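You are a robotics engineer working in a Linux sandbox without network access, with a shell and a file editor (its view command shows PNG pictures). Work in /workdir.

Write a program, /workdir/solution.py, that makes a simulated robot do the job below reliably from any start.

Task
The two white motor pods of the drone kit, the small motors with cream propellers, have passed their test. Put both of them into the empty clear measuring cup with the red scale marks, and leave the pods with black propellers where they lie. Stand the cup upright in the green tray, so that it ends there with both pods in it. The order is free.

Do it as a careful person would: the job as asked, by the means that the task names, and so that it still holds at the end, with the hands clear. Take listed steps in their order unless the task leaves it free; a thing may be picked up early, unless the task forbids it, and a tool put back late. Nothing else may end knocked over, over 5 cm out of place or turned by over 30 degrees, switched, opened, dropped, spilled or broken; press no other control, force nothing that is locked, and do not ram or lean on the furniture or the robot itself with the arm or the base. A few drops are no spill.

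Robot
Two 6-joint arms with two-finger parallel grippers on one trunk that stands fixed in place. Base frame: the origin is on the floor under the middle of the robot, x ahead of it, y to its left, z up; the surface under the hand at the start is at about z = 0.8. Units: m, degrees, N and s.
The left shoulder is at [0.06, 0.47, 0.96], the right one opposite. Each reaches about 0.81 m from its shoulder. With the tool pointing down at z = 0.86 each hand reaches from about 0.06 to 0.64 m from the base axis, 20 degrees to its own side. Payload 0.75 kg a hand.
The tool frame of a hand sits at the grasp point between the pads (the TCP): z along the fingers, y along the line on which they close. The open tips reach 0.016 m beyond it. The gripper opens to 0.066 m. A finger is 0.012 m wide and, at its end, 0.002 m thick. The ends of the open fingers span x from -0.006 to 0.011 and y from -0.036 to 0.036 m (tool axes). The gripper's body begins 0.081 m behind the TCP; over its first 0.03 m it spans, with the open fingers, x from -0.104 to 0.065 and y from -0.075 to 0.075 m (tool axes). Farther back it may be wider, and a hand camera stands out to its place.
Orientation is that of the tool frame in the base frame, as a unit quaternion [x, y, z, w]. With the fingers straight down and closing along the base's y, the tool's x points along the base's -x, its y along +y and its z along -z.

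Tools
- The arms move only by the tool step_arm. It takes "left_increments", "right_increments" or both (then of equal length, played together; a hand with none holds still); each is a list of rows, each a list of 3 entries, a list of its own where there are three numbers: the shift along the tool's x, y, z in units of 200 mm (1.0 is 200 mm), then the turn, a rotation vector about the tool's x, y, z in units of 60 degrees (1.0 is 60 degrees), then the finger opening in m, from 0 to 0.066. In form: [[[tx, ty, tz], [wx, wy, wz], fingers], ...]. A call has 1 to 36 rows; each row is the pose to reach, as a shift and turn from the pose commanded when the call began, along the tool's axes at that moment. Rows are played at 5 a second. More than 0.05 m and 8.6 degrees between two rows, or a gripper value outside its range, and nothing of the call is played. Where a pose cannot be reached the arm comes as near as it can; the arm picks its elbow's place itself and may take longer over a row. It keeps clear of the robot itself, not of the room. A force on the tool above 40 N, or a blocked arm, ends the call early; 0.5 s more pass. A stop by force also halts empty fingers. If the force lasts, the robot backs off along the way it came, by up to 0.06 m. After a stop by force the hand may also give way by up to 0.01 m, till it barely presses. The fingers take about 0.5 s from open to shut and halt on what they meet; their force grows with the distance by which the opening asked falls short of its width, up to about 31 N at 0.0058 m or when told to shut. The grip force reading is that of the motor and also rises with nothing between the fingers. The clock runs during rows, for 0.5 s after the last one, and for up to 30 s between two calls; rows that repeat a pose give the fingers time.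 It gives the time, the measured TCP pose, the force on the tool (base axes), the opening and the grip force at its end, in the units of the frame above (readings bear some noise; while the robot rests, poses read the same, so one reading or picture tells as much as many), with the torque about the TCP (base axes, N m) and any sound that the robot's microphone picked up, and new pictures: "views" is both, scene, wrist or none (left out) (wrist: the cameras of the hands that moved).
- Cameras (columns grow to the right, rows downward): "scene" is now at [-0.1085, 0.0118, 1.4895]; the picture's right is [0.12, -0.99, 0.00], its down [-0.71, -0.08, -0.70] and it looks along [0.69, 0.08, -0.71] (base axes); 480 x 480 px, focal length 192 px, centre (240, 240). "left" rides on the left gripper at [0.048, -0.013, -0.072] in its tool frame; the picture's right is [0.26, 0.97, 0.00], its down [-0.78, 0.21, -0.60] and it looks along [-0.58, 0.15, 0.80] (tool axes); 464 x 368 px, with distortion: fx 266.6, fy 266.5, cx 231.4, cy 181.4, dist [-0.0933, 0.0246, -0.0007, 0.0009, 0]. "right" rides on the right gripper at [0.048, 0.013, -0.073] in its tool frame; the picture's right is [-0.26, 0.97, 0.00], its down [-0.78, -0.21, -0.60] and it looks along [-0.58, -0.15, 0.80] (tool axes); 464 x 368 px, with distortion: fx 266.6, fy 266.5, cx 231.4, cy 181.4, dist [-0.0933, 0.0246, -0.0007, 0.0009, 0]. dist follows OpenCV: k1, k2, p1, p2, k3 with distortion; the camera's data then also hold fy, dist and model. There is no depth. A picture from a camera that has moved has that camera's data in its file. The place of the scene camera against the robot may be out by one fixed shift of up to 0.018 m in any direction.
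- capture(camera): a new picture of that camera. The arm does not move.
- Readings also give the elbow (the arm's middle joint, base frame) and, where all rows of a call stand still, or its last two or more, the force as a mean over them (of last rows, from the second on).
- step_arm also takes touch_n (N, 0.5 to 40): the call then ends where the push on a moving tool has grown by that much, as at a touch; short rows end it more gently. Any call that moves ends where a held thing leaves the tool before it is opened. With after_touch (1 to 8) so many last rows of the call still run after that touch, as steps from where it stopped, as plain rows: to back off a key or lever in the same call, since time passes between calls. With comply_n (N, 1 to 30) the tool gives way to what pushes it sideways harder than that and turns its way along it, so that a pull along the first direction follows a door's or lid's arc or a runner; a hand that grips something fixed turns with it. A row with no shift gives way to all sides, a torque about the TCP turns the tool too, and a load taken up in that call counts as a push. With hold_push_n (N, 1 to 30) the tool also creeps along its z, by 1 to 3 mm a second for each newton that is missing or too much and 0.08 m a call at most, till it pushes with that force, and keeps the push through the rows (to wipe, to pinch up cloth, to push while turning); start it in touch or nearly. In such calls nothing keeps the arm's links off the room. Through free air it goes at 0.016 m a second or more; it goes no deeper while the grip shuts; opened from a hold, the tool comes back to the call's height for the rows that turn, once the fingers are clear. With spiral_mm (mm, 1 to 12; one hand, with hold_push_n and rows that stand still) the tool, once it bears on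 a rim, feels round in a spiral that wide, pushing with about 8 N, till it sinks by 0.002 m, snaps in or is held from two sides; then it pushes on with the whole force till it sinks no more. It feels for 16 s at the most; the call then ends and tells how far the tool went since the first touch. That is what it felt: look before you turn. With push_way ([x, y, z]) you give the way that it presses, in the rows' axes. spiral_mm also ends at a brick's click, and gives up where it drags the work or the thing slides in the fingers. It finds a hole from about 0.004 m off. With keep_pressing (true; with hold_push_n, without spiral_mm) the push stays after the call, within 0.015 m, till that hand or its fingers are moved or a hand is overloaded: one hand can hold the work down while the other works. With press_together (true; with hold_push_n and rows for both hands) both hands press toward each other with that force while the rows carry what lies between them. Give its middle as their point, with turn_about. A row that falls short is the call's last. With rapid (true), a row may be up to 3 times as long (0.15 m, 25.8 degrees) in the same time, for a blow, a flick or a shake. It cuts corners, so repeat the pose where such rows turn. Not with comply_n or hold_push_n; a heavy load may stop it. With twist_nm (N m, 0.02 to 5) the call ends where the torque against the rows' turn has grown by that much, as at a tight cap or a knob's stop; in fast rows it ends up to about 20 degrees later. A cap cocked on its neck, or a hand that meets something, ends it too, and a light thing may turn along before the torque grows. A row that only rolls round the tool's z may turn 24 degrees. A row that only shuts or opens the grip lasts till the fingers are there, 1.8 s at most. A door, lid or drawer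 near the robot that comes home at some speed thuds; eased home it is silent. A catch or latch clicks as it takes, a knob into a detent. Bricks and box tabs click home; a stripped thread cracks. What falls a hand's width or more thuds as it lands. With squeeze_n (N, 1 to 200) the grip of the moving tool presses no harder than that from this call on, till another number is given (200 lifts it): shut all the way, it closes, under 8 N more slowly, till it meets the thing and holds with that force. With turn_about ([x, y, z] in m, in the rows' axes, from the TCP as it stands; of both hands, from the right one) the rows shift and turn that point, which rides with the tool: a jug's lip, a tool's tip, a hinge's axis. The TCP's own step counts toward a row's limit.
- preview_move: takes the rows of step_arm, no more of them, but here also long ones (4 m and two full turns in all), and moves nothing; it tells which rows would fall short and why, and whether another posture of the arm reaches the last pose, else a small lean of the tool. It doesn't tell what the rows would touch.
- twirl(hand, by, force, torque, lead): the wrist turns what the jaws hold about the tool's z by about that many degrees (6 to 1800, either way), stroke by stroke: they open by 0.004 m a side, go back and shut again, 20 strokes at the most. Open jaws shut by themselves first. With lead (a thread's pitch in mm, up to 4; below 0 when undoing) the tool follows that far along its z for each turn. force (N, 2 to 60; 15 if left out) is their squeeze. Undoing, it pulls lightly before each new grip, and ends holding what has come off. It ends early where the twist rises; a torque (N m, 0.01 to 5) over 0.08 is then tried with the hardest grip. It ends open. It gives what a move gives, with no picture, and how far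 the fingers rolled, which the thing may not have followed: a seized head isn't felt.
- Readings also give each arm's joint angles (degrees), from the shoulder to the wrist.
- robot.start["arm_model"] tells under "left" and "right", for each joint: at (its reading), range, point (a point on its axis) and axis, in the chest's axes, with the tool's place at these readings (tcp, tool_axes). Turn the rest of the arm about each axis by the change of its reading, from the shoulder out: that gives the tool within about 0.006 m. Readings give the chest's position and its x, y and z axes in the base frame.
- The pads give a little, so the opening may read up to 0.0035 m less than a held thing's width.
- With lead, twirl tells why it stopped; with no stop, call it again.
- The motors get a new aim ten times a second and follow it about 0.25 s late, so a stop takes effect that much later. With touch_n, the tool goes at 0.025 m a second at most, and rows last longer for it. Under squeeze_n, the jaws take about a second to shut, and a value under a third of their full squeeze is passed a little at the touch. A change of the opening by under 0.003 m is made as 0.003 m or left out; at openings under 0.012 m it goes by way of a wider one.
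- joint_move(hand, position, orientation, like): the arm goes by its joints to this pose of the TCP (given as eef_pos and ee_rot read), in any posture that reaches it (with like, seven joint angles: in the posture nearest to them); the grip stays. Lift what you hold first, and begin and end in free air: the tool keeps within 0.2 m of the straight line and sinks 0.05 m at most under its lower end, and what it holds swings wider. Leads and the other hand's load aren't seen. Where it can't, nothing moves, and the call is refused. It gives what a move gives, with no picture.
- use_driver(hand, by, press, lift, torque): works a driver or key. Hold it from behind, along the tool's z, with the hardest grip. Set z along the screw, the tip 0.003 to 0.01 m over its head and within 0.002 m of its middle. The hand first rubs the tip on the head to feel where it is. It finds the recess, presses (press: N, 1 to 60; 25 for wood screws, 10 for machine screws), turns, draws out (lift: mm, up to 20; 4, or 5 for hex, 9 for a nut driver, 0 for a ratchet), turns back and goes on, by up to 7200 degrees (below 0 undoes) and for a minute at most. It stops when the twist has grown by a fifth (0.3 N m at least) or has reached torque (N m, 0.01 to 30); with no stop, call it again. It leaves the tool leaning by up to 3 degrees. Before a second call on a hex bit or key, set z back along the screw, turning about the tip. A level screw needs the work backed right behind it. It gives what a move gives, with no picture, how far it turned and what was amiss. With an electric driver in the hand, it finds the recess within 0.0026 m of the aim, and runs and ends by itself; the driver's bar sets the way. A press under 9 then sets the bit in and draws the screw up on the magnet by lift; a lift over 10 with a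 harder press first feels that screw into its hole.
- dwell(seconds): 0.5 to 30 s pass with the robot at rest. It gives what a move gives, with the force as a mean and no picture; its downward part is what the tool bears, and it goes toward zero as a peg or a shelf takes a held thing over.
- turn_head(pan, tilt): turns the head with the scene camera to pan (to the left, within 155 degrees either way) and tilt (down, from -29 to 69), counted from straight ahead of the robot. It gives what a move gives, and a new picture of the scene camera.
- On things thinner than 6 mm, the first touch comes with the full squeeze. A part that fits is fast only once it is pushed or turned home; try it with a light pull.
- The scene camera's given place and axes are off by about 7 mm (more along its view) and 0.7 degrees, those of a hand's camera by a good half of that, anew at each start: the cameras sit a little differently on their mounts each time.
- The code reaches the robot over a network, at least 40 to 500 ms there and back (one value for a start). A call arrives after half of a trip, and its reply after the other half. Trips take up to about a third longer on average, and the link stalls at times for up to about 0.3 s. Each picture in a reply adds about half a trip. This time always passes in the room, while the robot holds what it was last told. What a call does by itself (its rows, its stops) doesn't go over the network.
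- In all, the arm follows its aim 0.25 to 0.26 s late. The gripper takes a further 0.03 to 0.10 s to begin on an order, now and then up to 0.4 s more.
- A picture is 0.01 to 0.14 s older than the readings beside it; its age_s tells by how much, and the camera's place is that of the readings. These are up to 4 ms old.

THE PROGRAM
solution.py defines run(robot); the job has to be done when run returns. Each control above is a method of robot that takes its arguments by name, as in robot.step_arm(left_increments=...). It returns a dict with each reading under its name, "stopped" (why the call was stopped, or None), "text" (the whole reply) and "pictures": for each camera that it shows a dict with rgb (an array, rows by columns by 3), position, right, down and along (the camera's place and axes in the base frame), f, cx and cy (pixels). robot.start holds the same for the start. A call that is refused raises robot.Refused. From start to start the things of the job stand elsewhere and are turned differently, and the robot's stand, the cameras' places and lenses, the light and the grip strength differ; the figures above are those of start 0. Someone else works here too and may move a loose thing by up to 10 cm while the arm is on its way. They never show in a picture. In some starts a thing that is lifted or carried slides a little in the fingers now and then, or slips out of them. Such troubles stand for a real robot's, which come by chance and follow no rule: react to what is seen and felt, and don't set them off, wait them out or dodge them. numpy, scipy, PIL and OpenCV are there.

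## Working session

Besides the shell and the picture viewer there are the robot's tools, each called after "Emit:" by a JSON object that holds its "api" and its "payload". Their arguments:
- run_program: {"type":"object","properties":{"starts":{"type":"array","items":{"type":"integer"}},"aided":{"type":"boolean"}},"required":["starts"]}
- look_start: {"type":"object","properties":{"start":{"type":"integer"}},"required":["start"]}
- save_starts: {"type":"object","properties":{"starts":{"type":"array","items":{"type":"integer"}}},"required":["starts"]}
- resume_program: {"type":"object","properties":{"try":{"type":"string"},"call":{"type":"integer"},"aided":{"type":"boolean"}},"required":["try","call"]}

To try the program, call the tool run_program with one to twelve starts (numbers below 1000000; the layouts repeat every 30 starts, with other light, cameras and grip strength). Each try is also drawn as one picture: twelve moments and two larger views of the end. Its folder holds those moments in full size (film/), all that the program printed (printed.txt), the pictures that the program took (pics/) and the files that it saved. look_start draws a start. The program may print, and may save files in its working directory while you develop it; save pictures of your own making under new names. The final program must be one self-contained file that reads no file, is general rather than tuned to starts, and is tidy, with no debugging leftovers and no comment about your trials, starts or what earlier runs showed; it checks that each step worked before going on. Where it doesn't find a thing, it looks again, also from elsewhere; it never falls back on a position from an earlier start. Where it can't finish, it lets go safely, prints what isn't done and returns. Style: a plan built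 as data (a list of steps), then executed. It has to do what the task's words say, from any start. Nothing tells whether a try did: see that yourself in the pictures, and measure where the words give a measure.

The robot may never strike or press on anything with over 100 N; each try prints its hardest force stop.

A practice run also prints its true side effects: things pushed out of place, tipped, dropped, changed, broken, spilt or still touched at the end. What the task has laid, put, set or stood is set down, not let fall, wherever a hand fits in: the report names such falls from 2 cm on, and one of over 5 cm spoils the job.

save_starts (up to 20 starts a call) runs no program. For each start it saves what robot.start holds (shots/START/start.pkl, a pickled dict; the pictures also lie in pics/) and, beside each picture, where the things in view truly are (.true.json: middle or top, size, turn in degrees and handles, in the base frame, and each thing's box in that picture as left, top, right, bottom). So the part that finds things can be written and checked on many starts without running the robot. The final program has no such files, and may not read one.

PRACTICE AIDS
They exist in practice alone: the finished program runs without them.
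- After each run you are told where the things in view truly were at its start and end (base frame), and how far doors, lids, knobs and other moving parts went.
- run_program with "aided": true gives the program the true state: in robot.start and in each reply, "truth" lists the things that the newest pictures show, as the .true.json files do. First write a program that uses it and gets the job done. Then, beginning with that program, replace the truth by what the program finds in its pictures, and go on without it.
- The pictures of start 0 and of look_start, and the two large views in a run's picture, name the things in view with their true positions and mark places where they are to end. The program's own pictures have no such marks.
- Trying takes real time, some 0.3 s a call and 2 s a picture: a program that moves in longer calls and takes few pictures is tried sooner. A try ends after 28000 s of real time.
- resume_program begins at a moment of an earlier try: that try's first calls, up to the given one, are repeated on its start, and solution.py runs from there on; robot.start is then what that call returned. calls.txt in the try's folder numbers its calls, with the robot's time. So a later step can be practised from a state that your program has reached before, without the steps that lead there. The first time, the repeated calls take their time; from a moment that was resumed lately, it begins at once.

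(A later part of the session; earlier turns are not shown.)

```bash
cd /workdir; cat src/h_job.py
```

```text
# ---------------------------------------------------------------- the job

SURVEY = np.array([[20, 12, 85, 0, 53, -150], [35, -10, 110, 0, 70, -50], [50, -15, 118, 0, 65, 60],
                   [60, -18, 119, 0, 48, 150], [55, -3, 104, 0, 49, 150], [75, 19, 79, 0, 42, 150],
                   [62, 19, 79, 0, 42, 150], [48, 19, 79, 0, 42, 150], [32, 19, 79, 0, 42, 150]], float)
BENCH_MIDDLE, BENCH_HALF = np.array([0.5, 0.1]), 0.36
ON_THE_BENCH, IN_THE_CUP = (0.0, 0.062), (0.03, 0.13)
CLEAR_CUP, LEAST_CUP, LEAST_TRAY = 0.58, 0.48, 0.55
LEAST_PINCH, LEAST_CUP_GRIP = 0.001, 0.04
IN_PASSING, AT_A_GLANCE = 1, 2


def note(*values):
    pass


class Job:
    """What is known of the bench, and the actions that the plan is made of. None stands for: to be looked at."""

    def __init__(self, robot):
        self.arm, self.other_arm = Arm(robot, "left"), Arm(robot, "right")
        self.eye, self.overview, self.surveys, self.overview_searched = self.arm.eye, None, 0, False
        self.cup, self.cup_hint, self.cup_doubt = None, None, 0
        self.tray, self.tray_hint, self.tray_doubt = None, None, False
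        self.loose, self.contents, self.unseen, self.pod_hints = [], [], [], []
        self.held, self.carry, self.taken_at = None, None, None
        self.withdrawn = False

    # What holds at present

    def arm_aside(self):
        return self.other_arm.q[0] < 8

    def surveyed(self):
        return self.overview is not None

    def cup_known(self):
        return self.cup is not None

    def pods_known(self):
        return sum(pod.white for pod in self.loose + self.contents) + (self.held is not None) >= 2

    def is_in(self, pod):
        middles = pod.at(np.array([POD_MIDDLE, POD_BALANCE])) - self.cup.place
        return middles[:, 2].max() < CUP_HEIGHT - 0.002 and np.hypot(*middles[:, :2].T).max() < CUP_FOOT

    def loaded(self, count):
        return sum(pod.white and self.is_in(pod) for pod in self.contents) >= count

    def picked(self, count):
        return self.held is not None or self.loaded(count)

    def tray_known(self):
        return self.tray is not None

    def cup_in_tray(self):
        return self.tray.spare(self.cup.place) > -0.003

    def cup_taken(self):
        return self.carry is not None or self.cup_in_tray()

    # Looking

    def visit(self, postures):
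        """A picture from each of these postures."""
        views = []
        for q in postures:
            self.arm.travel(q)
            views.append(self.arm.hide_load(self.arm.look(learn=True)))
        self.eye.calibrate()
        return views

    def get_clear(self):
        self.arm.rise()
        if self.held is None:
            self.arm.opening = WIDE_OPEN

    def look_around(self, target, distance, slant, count):
        self.get_clear()
        return self.visit(self.arm.tour(target, distance, slant, count))

    def make_room(self):
        self.other_arm.travel(np.r_[5.0, self.other_arm.q[1:]])

    def survey(self):
        self.get_clear()
        postures = SURVEY + (0, -9, 6)[self.surveys % 3] * np.eye(6)[0]
        self.overview = self.visit(postures[:4]) + self.visit(postures[4:])
        self.surveys, self.overview_searched = self.surveys + 1, False

    def floor_at(self, place):
        return TABLE + TRAY_FLOOR * (self.tray_hint is not None and self.tray_hint.spare(place) > -0.01)

    def inspect_cup(self):
        if self.cup_hint is None:
            self.cup_hint = locate_cup(self.overview, BENCH_MIDDLE - [0.1, 0], 0.32).place
        near, floor = self.cup_hint, self.floor_at(self.cup_hint)
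        views = self.look_around(near + 0.05 * UP, 0.2, 45, 5)
        cup, lately = locate_cup(views, near, 0.13, floor), locate_cup(views[-2:], near, 0.13, floor)
        note("cup", cup.place, cup.score, "lately", lately.place, lately.score)
        if lately.score > CLEAR_CUP + 0.05 and np.linalg.norm(lately.place - cup.place) > 0.004:
            cup, views = lately, None
        elif cup.score < CLEAR_CUP and self.contents + self.unseen:
            cup = self.cup_by_contents(views, near, floor) or cup
        if cup.score < LEAST_CUP:
            self.cup_hint = self.overview = None
            raise Trouble("the cup is not to be seen")
        for pod in self.contents + self.unseen:
            pod.place = pod.place + cup.place - near
        self.cup_hint, self.cup_doubt = cup.place, self.cup_doubt * (np.linalg.norm(cup.place - near) < 0.004)
        if views is None or np.linalg.norm(cup.place - near) > 0.04:
            raise Trouble("the cup has been moved")
        if self.contents + self.unseen:
            self.find_contents(views, cup)
        self.cup = cup

    def cup_by_contents(self, views, near, floor):
        """Against some backgrounds the cup hardly shows, but the pods that it holds aloft do."""
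        expected = self.contents + self.unseen
        pods = recognise_pods(views, expected)
        if pods:
            shifts = [min((pod.place - other.place for other in expected), key=np.linalg.norm) for pod in pods]
            cup = locate_cup(views, near + np.mean(shifts, 0), 0.003, floor)
        else:
            pods = detect_pods(views, near, 0.12, (0.05, 0.13), [], len(expected))
            middles = [pod.at(POD_MIDDLE) for pod in pods if pod.at(POD_MIDDLE)[2] > TABLE + 0.045]
            cup = locate_cup(views, np.mean(middles, 0), 0.012, floor) if middles else None
        note("cup by pods", cup and cup.place, cup and cup.score, pods)
        return cup and Cup(cup.place, CLEAR_CUP)

    def find_contents(self, views, cup):
        expected = self.contents + self.unseen
        for distance in (0.16, 0.2, None):
            found = recognise_pods(views, expected)
            found += detect_pods(views, cup.place, 0.07, IN_THE_CUP, found, len(expected) - len(found))
            found = [pod for pod in found if np.linalg.norm((pod.at(POD_BALANCE) - cup.place)[:2]) < 0.05
                     and pod.at(POD_BALANCE)[2] > TABLE + 0.03]
            note("contents", found)
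            if len(found) == len(expected) or distance is None:
                break
            views = views + self.look_around(cup.place + 0.075 * UP, distance, 55, 4)
        expected.sort(key=lambda pod: min((np.linalg.norm(pod.place - other.place) for other in found), default=0))
        self.contents, self.unseen = found, expected[len(found):]
        if self.unseen:
            self.pod_hints.append(np.r_[cup.place[:2], TABLE + 0.02])

    def find_pods(self):
        if not self.pod_hints and self.overview_searched:
            self.overview = self.cup = None
            raise Trouble("a white pod is not to be seen")
        if not self.pod_hints:
            self.pod_hints, self.overview_searched = likely_pod_spots(self.overview, BENCH_MIDDLE, BENCH_HALF)[:3], True
        spot, views = self.pod_hints.pop(0), []
        for distance in (0.21, 0.26):
            views += self.look_around(spot, distance, 50, 6)
            away = [pod for pod in self.loose if np.abs(pod.at(POD_MIDDLE) - spot)[:2].max() > 0.1]
            found = recognise_pods(views, [pod for pod in self.loose if pod not in away])
            found += detect_pods(views, spot, 0.12, ON_THE_BENCH, self.contents + found)
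            note("pods at", spot, found)
            self.loose = found + [pod for pod in away if not any(pod.overlaps(other) for other in found)]
            if self.pods_known():
                self.pod_hints, self.unseen = [], []
                return

    def find_tray(self):
        near = self.tray_hint or locate_tray(self.overview, BENCH_MIDDLE - [0.1, 0.1], 0.32)
        tray = locate_tray(self.look_around(near.place + 0.05 * UP, 0.24, 40, 3), near.place, 0.13)
        note("tray", tray.place, tray.yaw, tray.score)
        if tray.score < LEAST_TRAY:
            self.tray_hint = self.overview = None
            raise Trouble("the green tray is not to be seen")
        self.tray_doubt &= bool(np.linalg.norm(tray.place - near.place) < 0.008)
        self.tray = self.tray_hint = tray

    def confirm_cup(self, view, care):
        """Check that the cup stands where it stood. A doubt calls for a better look, which settles doubts of its kind."""
        evidence = self.cup.shows(self.arm.hide_load(view).hide(balls_of(self.contents)))
        note("confirm", evidence, care)
        if evidence < 0.66 and care > self.cup_doubt:
            self.cup, self.cup_doubt = self.cup if care == IN_PASSING else None, care
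            raise Trouble("the cup may have been moved")

    def glance_at_cup(self, bound_for):
        """Look down at the cup from close by the posture that the arm is bound for."""
        self.get_clear()
        q, _, strain = self.arm.outlooks(self.cup.place + 0.04 * UP, 0.19, 50)
        self.arm.travel(q[np.argmin(strain + 0.01 * np.abs(q - bound_for).max(1))], 0.025)
        view = self.arm.look()
        if self.held is not None:
            self.check_held(view)
            if self.held.score < LEAST_HELD:
                raise Slipped("the pod does not show in the fingers")
        self.confirm_cup(view, AT_A_GLANCE)

    # The pods

    def obstacles(self, apart=()):
        things = self.loose + self.contents + [self.cup, self.tray_hint]
        return balls_of(thing for thing in things if thing is not None and thing not in apart)

    def lose_track(self, pod):
        """Forget where a pod lies, so that it is looked for again."""
        if pod in self.contents:
            self.cup = None
        else:
            self.loose.remove(pod)
            self.pod_hints = [np.r_[pod.at(POD_MIDDLE)[:2], TABLE + 0.02]]

    def choose_pod(self):
        """A pod that has not gone right into the cup, else the nearest white one that can be taken."""
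        if all(self.is_in(pod) for pod in self.contents):
            pods = sorted((pod for pod in self.loose if pod.white), key=lambda pod: pod.place[0])
        else:
            pods = [max(self.contents, key=lambda pod: pod.at(POD_MIDDLE)[2])]
        for least_gap in (0.0005, -0.003):
            for pod in pods:
                if pinch := plan_pinch(self.arm, pod, self.obstacles([pod]), least_gap):
                    return pod, pinch
        self.lose_track(pods[0])
        raise Trouble("no way to reach a pod's guard")

    def pick_pod(self):
        arm = self.arm
        pod, (place, axes) = self.choose_pod()
        ready = place - STAND_OFF * axes[:, 2]
        arm.rise()
        arm.opening = PINCH_OPENING
        arm.travel(self.eye.joints_for(ready + 0.06 * UP, axes))
        arm.slide((ready, axes))
        arm.settle((ready, axes))
        view, pinched = arm.look(), place + TIP * axes[:, 2]
        again = pod.copy().fit([view], (3, 2, 1), pod.keep_near(0.002))
        shift = np.cross(again.at((pinched - pod.place) @ pod.axes) - pinched, unit(pinched - view.place))
        note("ready", again, "shift", np.linalg.norm(shift), again.shows([view], *again.parts()))
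        if again.score < 0.12 or np.linalg.norm(shift) > 0.005:
            self.lose_track(pod)
            raise Trouble("a pod has been moved")
        arm.slide((place - 0.008 * axes[:, 2], axes), 0.005)
        arm.slide((place, axes), 0.004)
        arm.settle((place, axes))
        arm.grip(0.0, 8, squeeze_n=200)
        note("shut", arm.width)
        if not 0.0012 < arm.width < 0.006:
            arm.let_go(PINCH_OPENING)
            arm.slide((ready, axes), 0.005)
            self.lose_track(pod)
            raise Trouble("the fingers missed a pod's guard")
        way = plan_lift(pod, self.obstacles([pod]))
        (self.contents if pod in self.contents else self.loose).remove(pod)
        self.taken_at, self.held = arm.pose, Pinched(pod.carried(undone(arm.pose)))
        arm.load, arm.least_width = self.held.balls(), LEAST_PINCH
        arm.slide((place + 0.045 * way, axes), 0.005)
        arm.rise()
        self.follow_held(arm.look())

    def follow_held(self, view):
        """See how the pod now sits in the fingers, and tell how far it has slid."""
        before = self.held.copy()
        self.held.follow(self.eye.from_tool(view))
        self.arm.load = self.held.balls()
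        note("held", self.held.carried(self.arm.pose), "was", before.carried(self.arm.pose), self.held.score, self.arm.width)
        return np.linalg.norm(self.arm.load - before.balls(), axis=1).max()

    def check_held(self, view):
        if self.follow_held(view) > 0.003:
            raise Trouble("the pod has slid in the fingers")

    def check_pod_and_cup(self):
        view = self.arm.look()
        self.check_held(view)
        self.confirm_cup(view, IN_PASSING)

    def release_planner(self):
        return Release(self.arm, self.held, self.cup, self.contents, self.obstacles([self.cup] + self.contents))

    def put_pod(self):
        arm = self.arm
        place, axes = self.release_planner().anywhere(not self.contents)
        top = balls_of([self.cup] + self.contents)[:, 2].max() - TABLE
        over = place + (top + 0.012 - arm.load_height(place, axes)) * UP
        self.glance_at_cup(self.eye.joints_for(over, axes))
        arm.travel(self.eye.joints_for(over + 0.02 * UP, axes), 0.025)
        arm.slide((over, axes))
        self.check_pod_and_cup()
        place, axes = self.release_planner().near(axes, 4)
        arm.slide((np.r_[place[:2], over[2]], axes))
        arm.settle((np.r_[place[:2], over[2]], axes))
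        for above in (0.03, 0.012):
            arm.slide((place + above * UP, axes), 0.005)
        self.check_pod_and_cup()
        arm.slide((place + 0.001 * UP, axes), 0.003)
        arm.settle((place + 0.001 * UP, axes), tries=2)
        note("release", self.held.carried(arm.pose))
        self.contents.append(self.held.carried(arm.pose))
        self.held, self.cup, self.cup_doubt = None, None, 0
        self.leave_pod((place, axes))

    def leave_pod(self, pose):
        self.arm.let_go(RELEASE_OPENING)
        self.arm.slide((pose[0] - 0.025 * pose[1][:, 2], pose[1]), 0.004)
        self.arm.slide((pose[0] - 0.04 * pose[1][:, 2] + 0.07 * UP, pose[1]), 0.015)

    def expect_pod_below(self):
        """The held pod has left the fingers here: have it looked for on the bench, and in the cup if that is near."""
        pod, self.held = self.held.carried(self.arm.pose), None
        self.pod_hints = [np.r_[pod.at(POD_MIDDLE)[:2], TABLE + 0.02]]
        if np.linalg.norm((pod.at(POD_MIDDLE) - self.cup_hint)[:2]) < 0.08:
            self.unseen, self.cup = self.unseen + [pod], None

    def put_pod_back(self):
        arm, (place, axes) = self.arm, self.taken_at
        arm.least_width = None
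        arm.rise()
        arm.travel(self.eye.joints_for(place + 0.08 * UP, axes), 0.025)
        arm.slide((place + 0.012 * UP, axes), 0.005)
        self.expect_pod_below()
        self.leave_pod((place + 0.012 * UP, axes))

    # The cup

    def take_cup(self):
        arm = self.arm
        goal, obstacles = self.tray.place + TRAY_FLOOR * UP, self.obstacles([self.cup] + self.contents)
        (place, axes), end = plan_carry(arm, self.cup, goal, self.contents, obstacles, self.tray.balls())
        ready = place - 0.06 * axes[:, 2]
        self.glance_at_cup(self.eye.joints_for(ready + 0.07 * UP, axes))
        arm.travel(self.eye.joints_for(ready + 0.07 * UP, axes))
        arm.slide((ready, axes))
        arm.settle((ready, axes))
        self.confirm_cup(arm.look(), IN_PASSING)
        arm.slide((place - 0.02 * axes[:, 2], axes), 0.006)
        arm.slide((place, axes), 0.005)
        arm.settle((place, axes))
        arm.grip(0.0, 9, squeeze_n=12)
        note("shut on cup", arm.width, arm.squeeze)
        if not 0.046 < arm.width < 0.06:
            self.cup = None
            self.leave_cup((place, axes))
            raise Trouble("the fingers missed the cup")
        arm.least_width, self.carry, self.taken_at = LEAST_CUP_GRIP, end, (place, axes)

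    def carried_pods(self, pose):
        """The pods in the held cup when the tool has this pose."""
        return [pod.carried(undone(self.taken_at)).carried(pose) for pod in self.contents]

    def expect_cup_at(self, pose):
        """The held cup leaves the fingers with the tool at this pose: have it and the tray looked at again."""
        self.contents = self.carried_pods(pose)
        self.cup_hint = pose[0] + pose[1] @ ((self.cup.place - self.taken_at[0]) @ self.taken_at[1])
        self.cup, self.cup_doubt, self.tray, self.carry = None, 0, None, None

    def leave_cup(self, pose):
        self.arm.let_go(WIDE_OPEN)
        self.arm.slide((pose[0] - 0.06 * pose[1][:, 2], pose[1]), 0.006)
        self.arm.rise()

    def carry_cup_over(self, pose):
        arm, (place, axes) = self.arm, self.arm.pose
        arm.slide((np.r_[place[:2], self.taken_at[0][2] + CUP_LIFT], axes), 0.006)
        arm.slide((pose[0] + CUP_LIFT * UP, pose[1]), 0.012)
        arm.settle((pose[0] + CUP_LIFT * UP, pose[1]))

    def lower_cup(self, pose):
        self.arm.slide((pose[0] + 0.008 * UP, pose[1]), 0.005)
        self.arm.slide((pose[0] - 0.001 * UP, pose[1]), 0.003, free=False)
        self.expect_cup_at(pose)
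        self.leave_cup(pose)

    def stand_cup_in_tray(self):
        self.carry_cup_over(self.carry)
        evidence = self.tray.shows(self.arm.look().hide(balls_of(self.carried_pods(self.arm.pose))))
        note("tray below", evidence)
        if evidence < 0.6 and not self.tray_doubt:
            self.tray_doubt = True
            self.put_back()
            raise Trouble("the tray may have been moved")
        self.lower_cup(self.carry)

    # Ending, and mishaps

    def withdraw(self):
        self.arm.rise()
        self.arm.travel(SURVEY[0] * [1, 1, 1, 1, 1, 0])
        self.withdrawn = True

    def put_back(self):
        """Set down whatever the hand holds where it was taken."""
        if self.carry is not None:
            self.carry_cup_over(self.taken_at)
            self.lower_cup(self.taken_at)
        elif self.held is not None:
            self.put_pod_back()

    def recover(self):
        """Take stock when the load may have slipped out. A pod can hang on although the fingers read shut."""
        arm, (place, axes) = self.arm, self.arm.pose
        if self.carry is not None:
            self.expect_cup_at((np.r_[place[:2], self.taken_at[0][2]], axes))
            self.leave_cup((place, axes))
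        elif self.held is not None:
            self.follow_held(arm.look())
            if self.held.score < LEAST_HELD and arm.width > LEAST_PINCH:
                self.put_pod_back()
            elif self.held.score < LEAST_HELD:
                self.expect_pod_below()
                arm.let_go(RELEASE_OPENING)

    def attempt(self, purpose, action):
        """Do an action; if it fails, say why and leave things so that the plan can go on."""
        try:
            action(self)
        except self.arm.robot.Refused as refusal:
            print(f"Trying to {purpose}: a move was refused ({refusal}).")
            self.arm.adrift = True
        except Trouble as trouble:
            print(f"Trying to {purpose}: {trouble}.")
            if isinstance(trouble, Slipped):
                self.attempt("take stock", Job.recover)


# Each step: what it is for, how to tell that this holds, what to do otherwise, and how often that may be tried.
PLAN = [
    ("move the right arm aside", Job.arm_aside, Job.make_room, 3),
    ("look over the bench", Job.surveyed, Job.survey, 4),
    ("find the cup and see what is in it", Job.cup_known, Job.inspect_cup, 40),
    ("find both white pods", Job.pods_known, Job.find_pods, 16),
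    ("pick up a white pod", lambda job: job.picked(1), Job.pick_pod, 10),
    ("put it into the cup", lambda job: job.loaded(1), Job.put_pod, 25),
    ("pick up the other white pod", lambda job: job.picked(2), Job.pick_pod, 12),
    ("put it into the cup as well", lambda job: job.loaded(2), Job.put_pod, 30),
    ("find the green tray", Job.tray_known, Job.find_tray, 14),
    ("take hold of the cup", Job.cup_taken, Job.take_cup, 12),
    ("stand the cup in the tray", Job.cup_in_tray, Job.stand_cup_in_tray, 8),
    ("take the hand away", lambda job: job.withdrawn, Job.withdraw, 3),
]


def run(robot):
    """Do the first step of the plan whose result does not hold, again and again, till all of them hold."""
    job, tries = Job(robot), [0] * len(PLAN)
    while (number := next((n for n, step in enumerate(PLAN) if not step[1](job)), None)) is not None:
        purpose, _, action, most = PLAN[number]
        if tries[number] == most:
            job.attempt("put down what is held", Job.put_back)
            job.attempt("take the hand away", Job.withdraw)
            print(f"Not done: could not {purpose}, nor do the steps after that.")
            return
        tries[number] += 1
        note("STEP", purpose)
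        job.attempt(purpose, action)
    print("Both white pods are in the cup, and the cup stands in the tray.")
```

```bash
cd /workdir; cat src/a_geometry.py src/b_cameras.py src/c_arms.py src/c_hand.py
```

```text
import copy

import cv2
import numpy as np
from scipy import ndimage
from scipy.sparse import coo_matrix
from scipy.spatial import cKDTree
from scipy.spatial.transform import Rotation

TABLE = 0.8
UP = np.array([0.0, 0.0, 1.0])
SHOULDER = {"left": np.array([0.06, 0.47, 0.96]), "right": np.array([0.06, -0.47, 0.96])}
MIRROR = {"left": -1.0, "right": 1.0}
ELBOW_OFFSET, UPPER_ARM, FOREARM, HAND = 0.05955, 0.3, 0.3, 0.19973
WIDE_OPEN = 0.066


class Trouble(Exception):
    """A step of the job could not be done."""


class Slipped(Trouble):
    """What the fingers held may no longer be between them."""


# ---------------------------------------------------------------- geometry

def unit(v):
    v = np.asarray(v, float)
    return v / np.maximum(np.linalg.norm(v, axis=-1, keepdims=True), 1e-12)


def turn(axis, degrees):
    """Rotation matrices about base axis 0, 1 or 2; degrees may be an array."""
    a = np.radians(np.asarray(degrees, float))
    i, j = (axis + 1) % 3, (axis + 2) % 3
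    m = np.zeros(a.shape + (3, 3))
    m[..., axis, axis] = 1.0
    m[..., i, i] = m[..., j, j] = np.cos(a)
    m[..., j, i] = np.sin(a)
    m[..., i, j] = -np.sin(a)
    return m


def spin(vector):
    return Rotation.from_rotvec(vector).as_matrix()


def spin_of(matrix):
    return Rotation.from_matrix(matrix).as_rotvec()


def angle_between(a, b):
    return np.degrees(np.arccos(np.clip((np.sum(a * b, axis=(-1, -2)) - 1) / 2, -1, 1)))


def flipped(m):
    return np.swapaxes(m, -1, -2)


def undone(pose):
    """The pose of the outer frame as seen from the frame with this pose."""
    return -pose[0] @ pose[1], pose[1].T


def every(*choices):
    """All combinations of the choices, as one flat array for each."""
    return [g.ravel() for g in np.meshgrid(*choices, indexing="ij")]


def tool_axes(azimuth, tilt, roll=0.0):
    """Fingers down, leaning by tilt toward azimuth, then rolled about their own axis."""
    return turn(2, azimuth) @ turn(1, 180.0 - np.asarray(tilt, float)) @ turn(2, roll)


def bearing(side, point):
    d = np.asarray(point)[:2] - SHOULDER[side][:2]
    return np.degrees(np.arctan2(d[1], d[0]))


def forward(side, q):
    """Tool place and axes for six joint angles (degrees)."""
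    q, s = np.asarray(q, float), MIRROR[side]
    axes = turn(2, s * q[..., 0]) @ turn(1, q[..., 1])
    place = SHOULDER[side] + axes @ np.array([ELBOW_OFFSET, 0.0, UPPER_ARM])
    axes = axes @ turn(1, q[..., 2])
    place = place + axes[..., 2] * FOREARM
    axes = axes @ turn(2, s * q[..., 3]) @ turn(1, q[..., 4]) @ turn(2, s * q[..., 5])
    return place + axes[..., 2] * HAND, axes


def inverse(side, place, axes):
    """Joint angles for a tool pose; out of reach the elbow comes out straight."""
    s = MIRROR[side]
    w = place - axes[..., 2] * HAND - SHOULDER[side]
    upper, lean = np.hypot(ELBOW_OFFSET, UPPER_ARM), np.arctan2(ELBOW_OFFSET, UPPER_ARM)
    waist, out = np.degrees(np.arctan2(w[..., 1], w[..., 0])), np.hypot(w[..., 0], w[..., 1])
    bend = np.arccos(np.clip((out ** 2 + w[..., 2] ** 2 - upper ** 2 - FOREARM ** 2) / (2 * upper * FOREARM), -1, 1))
    shoulder = np.arctan2(out, w[..., 2]) - np.arctan2(FOREARM * np.sin(bend), upper + FOREARM * np.cos(bend)) - lean
    shoulder, elbow = np.degrees(shoulder), np.degrees(bend + lean)
    m = flipped(turn(2, waist) @ turn(1, shoulder + elbow)) @ axes
    wrist = np.degrees([np.arctan2(m[..., 1, 2], m[..., 0, 2]), np.arccos(np.clip(m[..., 2, 2], -1, 1)),
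                        np.arctan2(m[..., 2, 1], -m[..., 2, 0])])
    return np.stack([s * waist, shoulder, elbow, s * wrist[0], wrist[1], s * wrist[2]], -1)


JOINT_LOW = np.array([-120.0, -60.0, 12.0, -150.0, 4.0, -173.0])
JOINT_HIGH = np.array([120.0, 70.0, 170.0, 150.0, 124.0, 173.0])


def joint_room(q):
    """Degrees left to the nearest joint limit or singular posture."""
    return np.minimum(q - JOINT_LOW, JOINT_HIGH - q).min(-1)


# ---------------------------------------------------------------- cameras

def camera_axes(picture):
    u, _, vt = np.linalg.svd(np.stack([picture["right"], picture["down"], picture["along"]], 1))
    return u @ vt


class View:
    """One picture with its lens and its best known pose."""

    def __init__(self, picture):
        self.rgb = np.ascontiguousarray(picture["rgb"][..., :3]).astype(np.uint8)
        self.focal = np.array([picture["f"], picture.get("fy", picture["f"])], float)
        self.centre = np.array([picture["cx"], picture["cy"]], float)
        self.dist = np.array(picture.get("dist", np.zeros(5)), float)
        self.place, self.axes = np.array(picture["position"], float), camera_axes(picture)
        self.free, self.cache = np.ones(self.rgb.shape[:2], np.uint8), {}

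    def pixels(self, local):
        depth = np.maximum(local[..., 2], 2e-3)
        x, y = local[..., 0] / depth, local[..., 1] / depth
        k1, k2, p1, p2 = self.dist[:4].tolist()
        r2 = np.minimum(x * x + y * y, 2.2)
        gain = 1 + r2 * (k1 + r2 * k2)
        (fx, fy), (cx, cy), gain = self.focal.tolist(), self.centre.tolist(), gain + 2 * (p1 * y + p2 * x)
        return np.stack([(x * gain + p2 * r2) * fx + cx, (y * gain + p1 * r2) * fy + cy], -1)

    def project(self, points):
        return self.pixels((points - self.place.astype(points.dtype)) @ self.axes.astype(points.dtype))

    def local_rays(self, uv):
        lens = np.array([[self.focal[0], 0, self.centre[0]], [0, self.focal[1], self.centre[1]], [0, 0, 1]])
        flat = cv2.undistortPointsIter(np.asarray(uv, float).reshape(-1, 1, 2), lens, self.dist, None, None,
                                       (3, 20, 1e-9)).reshape(-1, 2)
        return np.c_[flat, np.ones(len(flat))]

    def on_plane(self, uv, height=TABLE):
        rays = self.local_rays(uv) @ self.axes.T
        return self.place + rays * ((self.place[2] - height) / np.maximum(-rays[:, 2:], 1e-3))

    def sees(self, uv):
        """Whether these pixels are in the picture and not hidden by the fingers."""
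        rows, columns = self.free.shape
        u, v = np.rint(uv[..., 0]).astype(int), np.rint(uv[..., 1]).astype(int)
        inside = (u >= 1) & (v >= 1) & (u < columns - 1) & (v < rows - 1)
        return inside & (self.free[np.clip(v, 0, rows - 1), np.clip(u, 0, columns - 1)] > 0)

    def cover(self, balls, margin):
        """A mask of the pixels behind these balls (x, y, z, radius)."""
        mask = np.zeros(self.free.shape, np.uint8)
        sizes = (balls[:, 3] + margin) * self.focal[0] / np.linalg.norm(balls[:, :3] - self.place, axis=1)
        for (u, v), size in zip(self.project(balls[:, :3]), sizes):
            cv2.circle(mask, (round(u), round(v)), round(size + 0.5), 1, -1)
        return mask

    def hide(self, balls):
        self.free &= 1 - self.cover(balls, 0.003)
        return self


def sample(image, uv):
    """Bilinear lookup at any array of pixels."""
    flat = np.asarray(uv, np.float32).reshape(-1, 2)
    padded = np.zeros((-(-len(flat) // 1024) * 1024, 2), np.float32)
    padded[:len(flat)] = flat
    out = cv2.remap(image, padded.reshape(-1, 1024, 2), None, cv2.INTER_LINEAR, borderMode=cv2.BORDER_REPLICATE)
    return out.reshape((-1,) + image.shape[2:])[:len(flat)].reshape(uv.shape[:-1] + image.shape[2:])


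def table_grid(middle, half, step, height=TABLE):
    g = np.arange(-half, half + step / 2, step)
    x, y = np.meshgrid(middle[0] - g, middle[1] - g, indexing="ij")
    return np.stack([x, y, np.full_like(x, height)], -1)


def table_features(view):
    """Small marks on the table, described as seen from straight above."""
    rise = view.place[2] - TABLE
    step = float(np.clip(rise / 270, 0.0006, 0.0012))
    ahead = view.axes[:2, 2] / max(-view.axes[2, 2], 0.7)
    grid = table_grid(view.place[:2] + 0.5 * rise * ahead, min(1.5 * rise, 0.42), step)
    uv = view.project(grid)
    offset = grid - view.place
    distance = np.linalg.norm(offset, axis=-1)
    usable = view.sees(uv) & (rise > 0.45 * distance) & (offset @ view.axes[:, 2] > 0.3 * distance)
    flat = cv2.remap(view.rgb, uv.astype(np.float32), None, cv2.INTER_CUBIC, borderMode=cv2.BORDER_REPLICATE)
    grey = cv2.cvtColor(flat, cv2.COLOR_RGB2GRAY)
    sift = cv2.SIFT_create(nfeatures=1800, contrastThreshold=0.01)
    found = sift.detect(grey, cv2.erode(usable.astype(np.uint8), np.ones((11, 11))))
    found = list({(round(k.pt[0]), round(k.pt[1])): k for k in found if k.size < 14}.values())
    if len(found) < 10:
        return None
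    for k in found:
        k.angle = 0
    found, looks = sift.compute(grey, found)
    at = np.array([k.pt for k in found]) - 0.25
    spots = grid[0, 0] - step * np.c_[at[:, 1], at[:, 0], np.zeros(len(at))]
    around = sample(cv2.medianBlur(flat, 11), at).astype(float)
    on_mat = around[:, 2] > 1.05 * around[:, :2].max(1)
    return view.local_rays(view.project(spots)), looks, on_mat


class Eye:
    """A hand camera that learns its mount and the arm's joint offsets from what it sees."""

    SPREAD = np.r_[0.01, 0.7, 0.7, 3.0, 3.0, 3.0, [0.003] * 3, np.radians([0.3] * 3), np.radians([0.3] * 2), 0.002]
    WOBBLE = np.r_[[0.0004] * 3, np.radians([0.08] * 3)]

    def __init__(self, side, start):
        self.side = side
        model, picture = start["arm_model"][side], start["pictures"][side]
        place, axes = forward(side, np.delete(model["at"], 2))
        self.mount_place = axes.T @ (np.array(picture["position"]) - place)
        self.mount_axes = axes.T @ camera_axes(picture)
        self.errors = np.zeros(len(self.SPREAD))
        self.views, self.keys, self.pairs = [], [], []

    def mount(self, errors=None):
        errors = self.errors if errors is None else errors
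        return self.mount_place + errors[6:9], spin(errors[9:12]) @ self.mount_axes

    def tool_pose(self, q, errors=None):
        """Where the tool truly is when the joints read q."""
        errors = self.errors if errors is None else errors
        place, axes = forward(self.side, q + errors[:6])
        lean = spin([errors[12], errors[13], 0.0])
        return (place - SHOULDER[self.side]) @ lean.T + SHOULDER[self.side] + errors[14] * UP, lean @ axes

    def joints_for(self, place, axes):
        """The joint readings at which the tool truly has this pose."""
        lean = spin([self.errors[12], self.errors[13], 0.0])
        place = (place - self.errors[14] * UP - SHOULDER[self.side]) @ lean + SHOULDER[self.side]
        return inverse(self.side, place, lean.T @ axes) - self.errors[:6]

    def camera_pose(self, q, errors=None):
        place, axes = self.tool_pose(q, errors)
        offset, mount = self.mount(errors)
        return place + axes @ offset, axes @ mount

    def add(self, picture, opening, learn):
        view = View(picture)
        axes = view.axes @ self.mount_axes.T
        q = inverse(self.side, view.place - axes @ self.mount_place, axes)
        view.q, view.opening, view.correction = q, opening, np.zeros(6)
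        view.place, view.axes = self.camera_pose(q)
        self.mask_fingers(view)
        self.views.append(view)
        if learn:
            self.link(view)
        return view

    def from_tool(self, view):
        """The same view with its pose given in the tool frame."""
        local = copy.copy(view)
        local.place, local.axes = self.mount()
        return local

    def mask_fingers(self, view):
        offset, mount = self.mount()
        for corners in finger_corners(view.opening):
            for a, b in zip(corners, corners[1:]):
                ring = np.concatenate([a, b])
                dense = (ring[:, None] + (ring[None] - ring[:, None])[None] * np.linspace(0, 1, 6)[:, None, None, None])
                local = (dense.reshape(-1, 3) - offset) @ mount
                local = local[local[:, 2] > 0.004]
                if len(local) > 2:
                    uv = np.clip(view.pixels(local), -3000, 3000)
                    cv2.fillConvexPoly(view.free, cv2.convexHull(np.rint(uv).astype(np.int32)), 0)

    def link(self, view):
        """Match the view's table marks with those of the most helpful earlier views."""
        view.marks = table_features(view)
        if view.marks is None:
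            return
        here = self.spots(view)
        near = sorted(self.keys, key=lambda k: np.linalg.norm(np.median(self.spots(k), 0) - np.median(here, 0)))
        for other in near[:7]:
            there = self.spots(other)
            a, b = view.marks[1], other.marks[1]
            cost = (a * a).sum(1)[:, None] + (b * b).sum(1) - 2 * a @ b.T
            apart = (here * here).sum(1)[:, None] + (there * there).sum(1) - 2 * here @ there.T
            cost[apart > (0.06 if len(self.pairs) < 10 else 0.025) ** 2] = 1e9
            two = np.argpartition(cost, 1, axis=1)[:, :2]
            best, second = np.take_along_axis(cost, two, 1).T
            i = np.flatnonzero((best < 0.6 * second) & (best < 320 ** 2))
            if len(i) < 12:
                continue
            _, agree = cv2.findHomography(here[i, :2], there[two[i, 0], :2], cv2.RANSAC, 0.0025)
            if agree is None or agree.sum() < 12:
                continue
            i = i[agree[:, 0] > 0]
            i = i[np.linspace(0, len(i) - 1, min(len(i), 90)).astype(int)]
            j = two[i, 0]
            self.pairs.append((len(self.keys), self.keys.index(other), view.marks[0][i], other.marks[0][j],
                               view.marks[2][i] & other.marks[2][j]))
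        self.keys.append(view)

    @staticmethod
    def spots(view):
        rays = view.marks[0] @ view.axes.T
        return view.place + rays * ((view.place[2] - TABLE) / -rays[:, 2:])

    def calibrate(self):
        """Choose the errors, and a small correction for each view, with which matched marks fall together."""
        if not self.pairs:
            return
        q = np.array([k.q for k in self.keys])
        ends = [np.concatenate([np.full(len(p[2]), p[n]) for p in self.pairs]) for n in (0, 1)]
        rays = [np.concatenate([p[n] for p in self.pairs]) for n in (2, 3)]
        on_mat = np.concatenate([p[4] for p in self.pairs])
        share = np.concatenate([np.full(len(p[2]), min(1.0, 15.0 / len(p[2]))) for p in self.pairs])

        def landing(places, axes, end):
            ray = np.einsum("nij,nj->ni", axes[ends[end]], rays[end])
            slope, rise = ray[:, :2] / np.maximum(-ray[:, 2:], 0.05), places[ends[end], 2:] - TABLE
            return places[ends[end], :2] + slope * rise, slope, rise[:, 0] * np.sqrt(1 + (slope ** 2).sum(1))

        def misfit(a, b):
            gap, parallax = a[0] - b[0], a[1] - b[1]
            way, lever = unit(parallax), np.linalg.norm(parallax, axis=1)
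            noise = 0.00005 + 0.0006 * (a[2] + b[2])
            along = (gap * way).sum(1) - np.where(on_mat, 0.0, 0.002) * lever
            return np.r_[(gap[:, 0] * way[:, 1] - gap[:, 1] * way[:, 0]) / noise,
                         along / np.hypot(noise, lever * np.where(on_mat, 0.0002, 0.02))]

        def shifted(pose, by):
            return pose[0] + by[..., :3], spin(by[..., 3:]) @ pose[1]

        errors, own = self.errors.copy(), np.array([k.correction for k in self.keys])
        rows = np.arange(2 * len(share))
        for width in (30, 10, 4, 2, 1.5, 1.5) if len(self.keys) < 6 else (6, 2, 1.5):
            modelled = self.camera_pose(q, errors)
            pose = shifted(modelled, own)
            a, b = landing(*pose, 0), landing(*pose, 1)
            r = misfit(a, b)
            weight = np.tile(share, 2) / (1 + (r / width) ** 2)
            slope = 0
            for n, nudge in enumerate(np.eye(6) * 1e-6):
                near = shifted(pose, nudge)
                for end, changed in enumerate((misfit(landing(*near, 0), b), misfit(a, landing(*near, 1)))):
                    slope = slope + coo_matrix(((changed - r) * 1e6, (rows, 6 * np.tile(ends[end], 2) + n)),
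                                               shape=(len(r), own.size)).tocsr()
            chain = []
            for nudge in np.diag(self.SPREAD * 1e-3):
                near = self.camera_pose(q, errors + nudge)
                chain.append(np.c_[near[0] - modelled[0], spin_of(near[1] @ flipped(modelled[1]))].ravel() * 1e3)
            chain = np.c_[np.array(chain).T, np.diag(np.tile(self.WOBBLE, len(q)))]
            normal = chain.T @ (slope.T @ slope.multiply(weight[:, None])).toarray() @ chain
            scaled = np.r_[errors / self.SPREAD, (own / self.WOBBLE).ravel()]
            scaled -= np.linalg.solve(normal + np.eye(len(scaled)), chain.T @ (slope.T @ (weight * r)) + scaled)
            errors, own = scaled[:len(errors)] * self.SPREAD, scaled[len(errors):].reshape(-1, 6) * self.WOBBLE
        self.errors = errors
        for view, correction in zip(self.keys, own):
            view.correction = correction
        for view in self.views:
            view.place, view.axes = shifted(self.camera_pose(view.q), view.correction)


# Cross-sections of a finger: distance back from the tip, half width, inner and outer face.
FINGER = np.array([[0.0, 0.006, 0.0, 0.002], [0.048, 0.0235, 0.003, 0.021],
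                   [0.052, 0.025, 0.003, 0.0255], [0.067, 0.031, 0.004, 0.026], [0.097, 0.022, 0.006, 0.027]])
TIP = 0.016


def finger_corners(opening):
    """For each finger and cross-section the four corners, in the tool frame."""
    return np.array([[[[sx * half, side * (opening / 2 + face), TIP - back] for sx in (-1, 1) for face in (inner, outer)]
                      for back, half, inner, outer in FINGER] for side in (-1, 1)])


# ---------------------------------------------------------------- arms

CRUISE = 0.135


def joint_play(q):
    """How far each soft joint rests from its aim after moving up (first row) or down (second row)."""
    upper, fore = np.sin(np.radians([q[1] + 11.2, q[1] + q[2]]))
    return np.array([[-0.17, -1.1 + 0.4 * upper + 1.25 * fore, -0.15, -0.2, -0.25, -0.29],
                     [0.17, -0.1 + 1.55 * upper + 1.85 * fore, 1.0, 0.15, 0.3, 0.25]])


def between(start, end, shares):
    """Poses on the straight way from one pose to another."""
    shares = np.asarray(shares, float)[:, None]
    return start[0] + shares * (end[0] - start[0]), spin(shares * spin_of(end[1] @ start[1].T)) @ start[1]


class Arm:
    """One arm with its gripper and camera; poses are true poses as far as the camera has learned them."""

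    def __init__(self, robot, side):
        self.robot, self.side, self.eye = robot, side, Eye(side, robot.start)
        self.take(robot.start)
        self.aim, self.opening = None, min(self.width, WIDE_OPEN)
        self.way, self.learned = np.zeros(6, int), np.zeros((2, 6))
        self.load, self.least_width = np.zeros((0, 4)), None
        self.barred, self.adrift = [], False

    def take(self, reply):
        axes = Rotation.from_quat(reply[self.side + "_ee_rot"]).as_matrix()
        self.q = inverse(self.side, np.array(reply[self.side + "_eef_pos"]), axes)
        self.width, self.squeeze = reply[self.side + "_grip_width"], reply[self.side + "_finger_force"]
        self.stopped, self.fell_short = reply.get("stopped"), "out of reach" in reply.get("text", "")

    @property
    def pose(self):
        return self.eye.tool_pose(self.q)

    def anchor(self):
        """Command the present posture outright, so that later rows start from a known aim."""
        aim = self.q - joint_play(self.q).mean(0)
        place, axes = forward(self.side, aim)
        self.take(self.robot.joint_move(hand=self.side, position=place.tolist(), like=np.insert(aim, 2, 0).tolist(),
                                        orientation=Rotation.from_matrix(axes).as_quat().tolist()))
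        self.aim, self.adrift = aim, False

    def send(self, aims, **options):
        """Play joint aims as rows of step_arm; False if a call was stopped or fell short."""
        dense = [self.aim]
        for aim in aims:
            a, b = forward(self.side, dense[-1]), forward(self.side, aim)
            parts = int(max(np.linalg.norm(b[0] - a[0]) / 0.04, angle_between(a[1], b[1]) / 7.0)) + 1
            dense.extend(np.linspace(dense[-1], aim, parts + 1)[1:])
        for first in range(0, len(dense) - 1, 22):
            places, axes = forward(self.side, np.array(dense[first:first + 23]))
            shifts = (places[1:] - places[0]) @ axes[0] / 0.2
            turns = np.degrees(spin_of(axes[0].T @ axes[1:])) / 60
            rows = [[s.tolist(), t.tolist(), float(self.opening)] for s, t in zip(shifts, turns)]
            self.take(self.robot.step_arm(**{self.side + "_increments": rows}, **options))
            self.aim = dense[first + len(rows)]
            if self.stopped:
                self.aim = self.q
            elif self.fell_short:
                self.aim, self.adrift = self.q - joint_play(self.q).mean(0), True
                self.barred.append(self.q)
            if self.least_width is not None and self.width < self.least_width:
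                self.least_width = None
                raise Slipped("the fingers have closed further")
            if self.stopped or self.fell_short:
                return False
        return True

    def follow(self, path, free=True, **options):
        """Move through joint readings, aiming past the play of each joint."""
        if self.aim is None:
            self.anchor()
        aims, at, aim, moved = [], self.q, self.aim, np.zeros(6, bool)
        for q in path:
            moves = np.abs(q - at) > 0.05
            self.way = np.where(moves, q < at, self.way).astype(int)
            past = (joint_play(q) + self.learned)[self.way, np.arange(6)]
            if not aims:
                aims.append(np.where(moves, at - past, aim))
            at, aim, moved = np.where(moves, q, at), np.where(moves, q - past, aim), moved | moves
            aims.append(aim)
        if not self.send(aims + [aim] * 2, **options):
            return False
        if free:
            self.learned[self.way, np.arange(6)] += np.where(moved, 0.8 * (self.q - at), 0.0)
            self.learned = np.clip(self.learned, -0.7, 0.7)
        return True

    def persist(self, q, way, **options):
        """Follow way() to q. Friction alone can stop a stretched arm, so go on after a stop while there is headway."""
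        nearest, stalls = np.inf, 0
        while not self.follow(way(), **options):
            left = np.abs(q - self.q).max()
            stalls, nearest = stalls + (left > nearest - 1.0), min(left, nearest)
            if stalls > 2:
                raise Trouble("the arm is held back")

    def ease(self, places, axes):
        """Degrees of room that the joints have at these tool poses; a stretched elbow counts as short of room."""
        q = self.eye.joints_for(places, axes)
        room = np.minimum(joint_room(q), 0.5 * (q[..., 2] - JOINT_LOW[2]))
        for posture in self.barred:
            room = np.minimum(room, np.abs(q - posture).max(-1) - 6)
        return np.where(clear_of_robot(self.side, *forward(self.side, q)), room, -90)

    def load_height(self, places, axes):
        return (axes[..., 2, :] @ self.load[:, :3].T - self.load[:, 3]).min(-1, initial=0.0) + places[..., 2] - TABLE

    def height(self, places, axes):
        """Height over the table of the lowest point of the hand and its load."""
        return np.min([*hand_heights(places, axes, self.opening), self.load_height(places, axes)], 0)

    def travel(self, q, step=0.04):
        """Swing to these joint readings, rising midway as far as needed to keep hand and load above everything."""
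        def way():
            places, _ = forward(self.side, np.linspace(self.q, q, 9))
            length = np.linalg.norm(np.diff(places, axis=0), axis=1).sum()
            shares = np.linspace(0, 1, int(max(length / step, np.abs(q - self.q).max() / (170 * step))) + 2)
            for rise in range(0, 30, 2):
                path = self.q + shares[:, None] * (q - self.q) - rise * np.sin(np.pi * shares)[:, None] * np.eye(6)[1]
                low = self.height(*self.eye.tool_pose(path))
                need = np.minimum(low[0] + 0.4 * length * shares, low[-1] + 0.4 * length * (1 - shares))
                if (low > np.minimum(need, CRUISE) - 0.003).all():
                    break
            return path[1:]
        if self.adrift:
            self.anchor()
        self.persist(q, way)

    def slide(self, pose, step=0.01, **options):
        """Go to a pose in a straight line."""
        def way():
            here = self.pose
            rows = int(max(np.linalg.norm(pose[0] - here[0]) / step, angle_between(pose[1], here[1]) / (300 * step))) + 1
            return self.eye.joints_for(*between(here, pose, np.arange(1, rows + 1) / rows))
        self.persist(self.eye.joints_for(*pose), way, **options)

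    def rise(self, height=CRUISE - 0.03):
        """Lift the hand straight up till it and its load are this high over the table."""
        place, axes = self.pose
        if self.height(place, axes) < height - 0.005:
            self.slide((place + (height - self.height(place, axes)) * UP, axes), 0.015)

    def settle(self, pose, within=0.0008, tries=4):
        """Take out what the soft joints have left of a move."""
        for _ in range(tries):
            here = self.pose
            if np.linalg.norm(pose[0] - here[0]) < within and angle_between(pose[1], here[1]) < 1.0:
                break
            self.slide(pose)

    def grip(self, opening, rows=4, **options):
        self.opening = float(np.clip(opening, 0.0, WIDE_OPEN))
        if self.aim is None:
            self.anchor()
        return self.send([self.aim] * rows, **options)

    def let_go(self, opening):
        self.load, self.least_width = np.zeros((0, 4)), None
        self.grip(opening, 5)

    def look(self, learn=False):
        picture = self.robot.capture(camera=self.side)["pictures"][self.side]
        return self.eye.add(picture, self.width, learn and not len(self.load))

    def hide_load(self, view):
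        """Mark what the load covers in the latest view."""
        place, axes = self.pose
        return view.hide(np.c_[place + self.load[:, :3] @ axes.T, self.load[:, 3]])

    def outlooks(self, target, distance, slant):
        """Postures that show a place past the fingers and their load, with the line of sight and the drawback of each."""
        side, tilt, roll, farther = every(np.arange(-60, 61, 20), np.arange(0, 73, 6), np.arange(-165, 166, 15), [0, 0.04, 0.08])
        axes = tool_axes(bearing(self.side, target) + side, tilt, roll)
        offset, mount = self.eye.mount()
        beside = -np.sign(((self.load[:, :3] - offset) @ mount)[:, 0].sum())
        sight = axes @ mount @ unit([0.45 * beside, -0.35 if beside else -0.1, 1.0])
        places = target - (distance + farther)[:, None] * sight - axes @ offset
        q, lean = self.eye.joints_for(places, axes), np.degrees(np.arccos(-sight[:, 2]))
        fine = (self.ease(places, axes) > 8) & (self.height(places, axes) > target[2] - TABLE + 0.075)
        fine &= (lean < 64) & (np.abs(q[:, 3]) < 75) & (q[:, 2] > 40)
        if not fine.any():
            raise Trouble("a place cannot be looked at")
        strain = 0.0006 * np.abs(q[:, 3]) + 0.02 * np.maximum(50 - q[:, 2], 0) + 0.022 * np.maximum(lean - slant, 0)
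        return q[fine], sight[fine], (strain + 5 * farther)[fine]

    def tour(self, target, distance, slant, count):
        """Some of the outlooks, with lines of sight as different as the arm allows, in a handy order."""
        q, sight, strain = self.outlooks(target, distance, slant)
        chosen, apart = [], -sight[:, 2]
        while len(chosen) < count:
            chosen.append(np.argmax(apart - strain))
            apart = np.linalg.norm(sight[:, None] - sight[chosen], axis=-1).min(1)
            apart = np.where(apart < 0.1, apart - 1, apart)
        tour = sorted(q[chosen], key=lambda posture: posture[5])
        return tour[::-1] if abs(tour[-1][5] - self.q[5]) < abs(tour[0][5] - self.q[5]) else tour


# Lower and upper corners, in the tool frame, of the gripper's slide, camera, motor and wrist.
HAND_BOXES = np.array([[[-0.028, -0.077, -0.115], [0.028, 0.077, -0.08]], [[0.02, -0.036, -0.115], [0.068, 0.036, -0.064]],
                       [[-0.105, -0.036, -0.14], [0.0, 0.036, -0.08]], [[-0.04, -0.04, -0.25], [0.04, 0.04, -0.11]]])
STAND_EDGE = np.array([0.16, 0.795])


def box_distance(gaps):
    return np.linalg.norm(np.maximum(gaps, 0), axis=-1) + np.minimum(gaps.max(-1), 0)


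def hand_clearance(local, opening):
    """Rough distance from the gripper of points given in the tool frame (below zero: inside)."""
    x, y, back = local[..., 0], np.abs(local[..., 1]) - opening / 2, TIP - local[..., 2]
    half, inner, outer = (np.interp(back, FINGER[:, 0], FINGER[:, n]) for n in (1, 2, 3))
    gap = box_distance(np.stack([np.maximum(-back, back - 0.1), 0.94 * (np.abs(x) - half),
                                 np.maximum(inner - y, 0.92 * (y - outer))], -1))
    for low, high in HAND_BOXES:
        gap = np.minimum(gap, box_distance(np.maximum(low - local, local - high)))
    return gap


def hand_heights(place, axes, opening):
    """Height over the table of the lowest point of the fingers, and of the rest of the hand."""
    rise = axes[..., 2, :]
    fingers = (rise @ finger_corners(opening).reshape(-1, 3).T).min(-1)
    body = (rise[..., None, None, :] * HAND_BOXES).min(-2).sum(-1).min(-1)
    return place[..., 2] + fingers - TABLE, place[..., 2] + body - TABLE


def clear_of_robot(side, place, axes):
    """Whether the hand keeps off the plate that the arms stand on, and off its own arm's foot."""
    corners = np.concatenate([np.transpose(every(*box.T)) for box in HAND_BOXES] + [finger_corners(WIDE_OPEN).reshape(-1, 3)])
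    points = place[..., None, :] + corners @ flipped(axes)
    off_foot = np.linalg.norm((points - SHOULDER[side])[..., :2], axis=-1) > 0.15
    return ((box_distance(points[..., ::2] - STAND_EDGE) > 0.045) & off_foot).all(-1)
```

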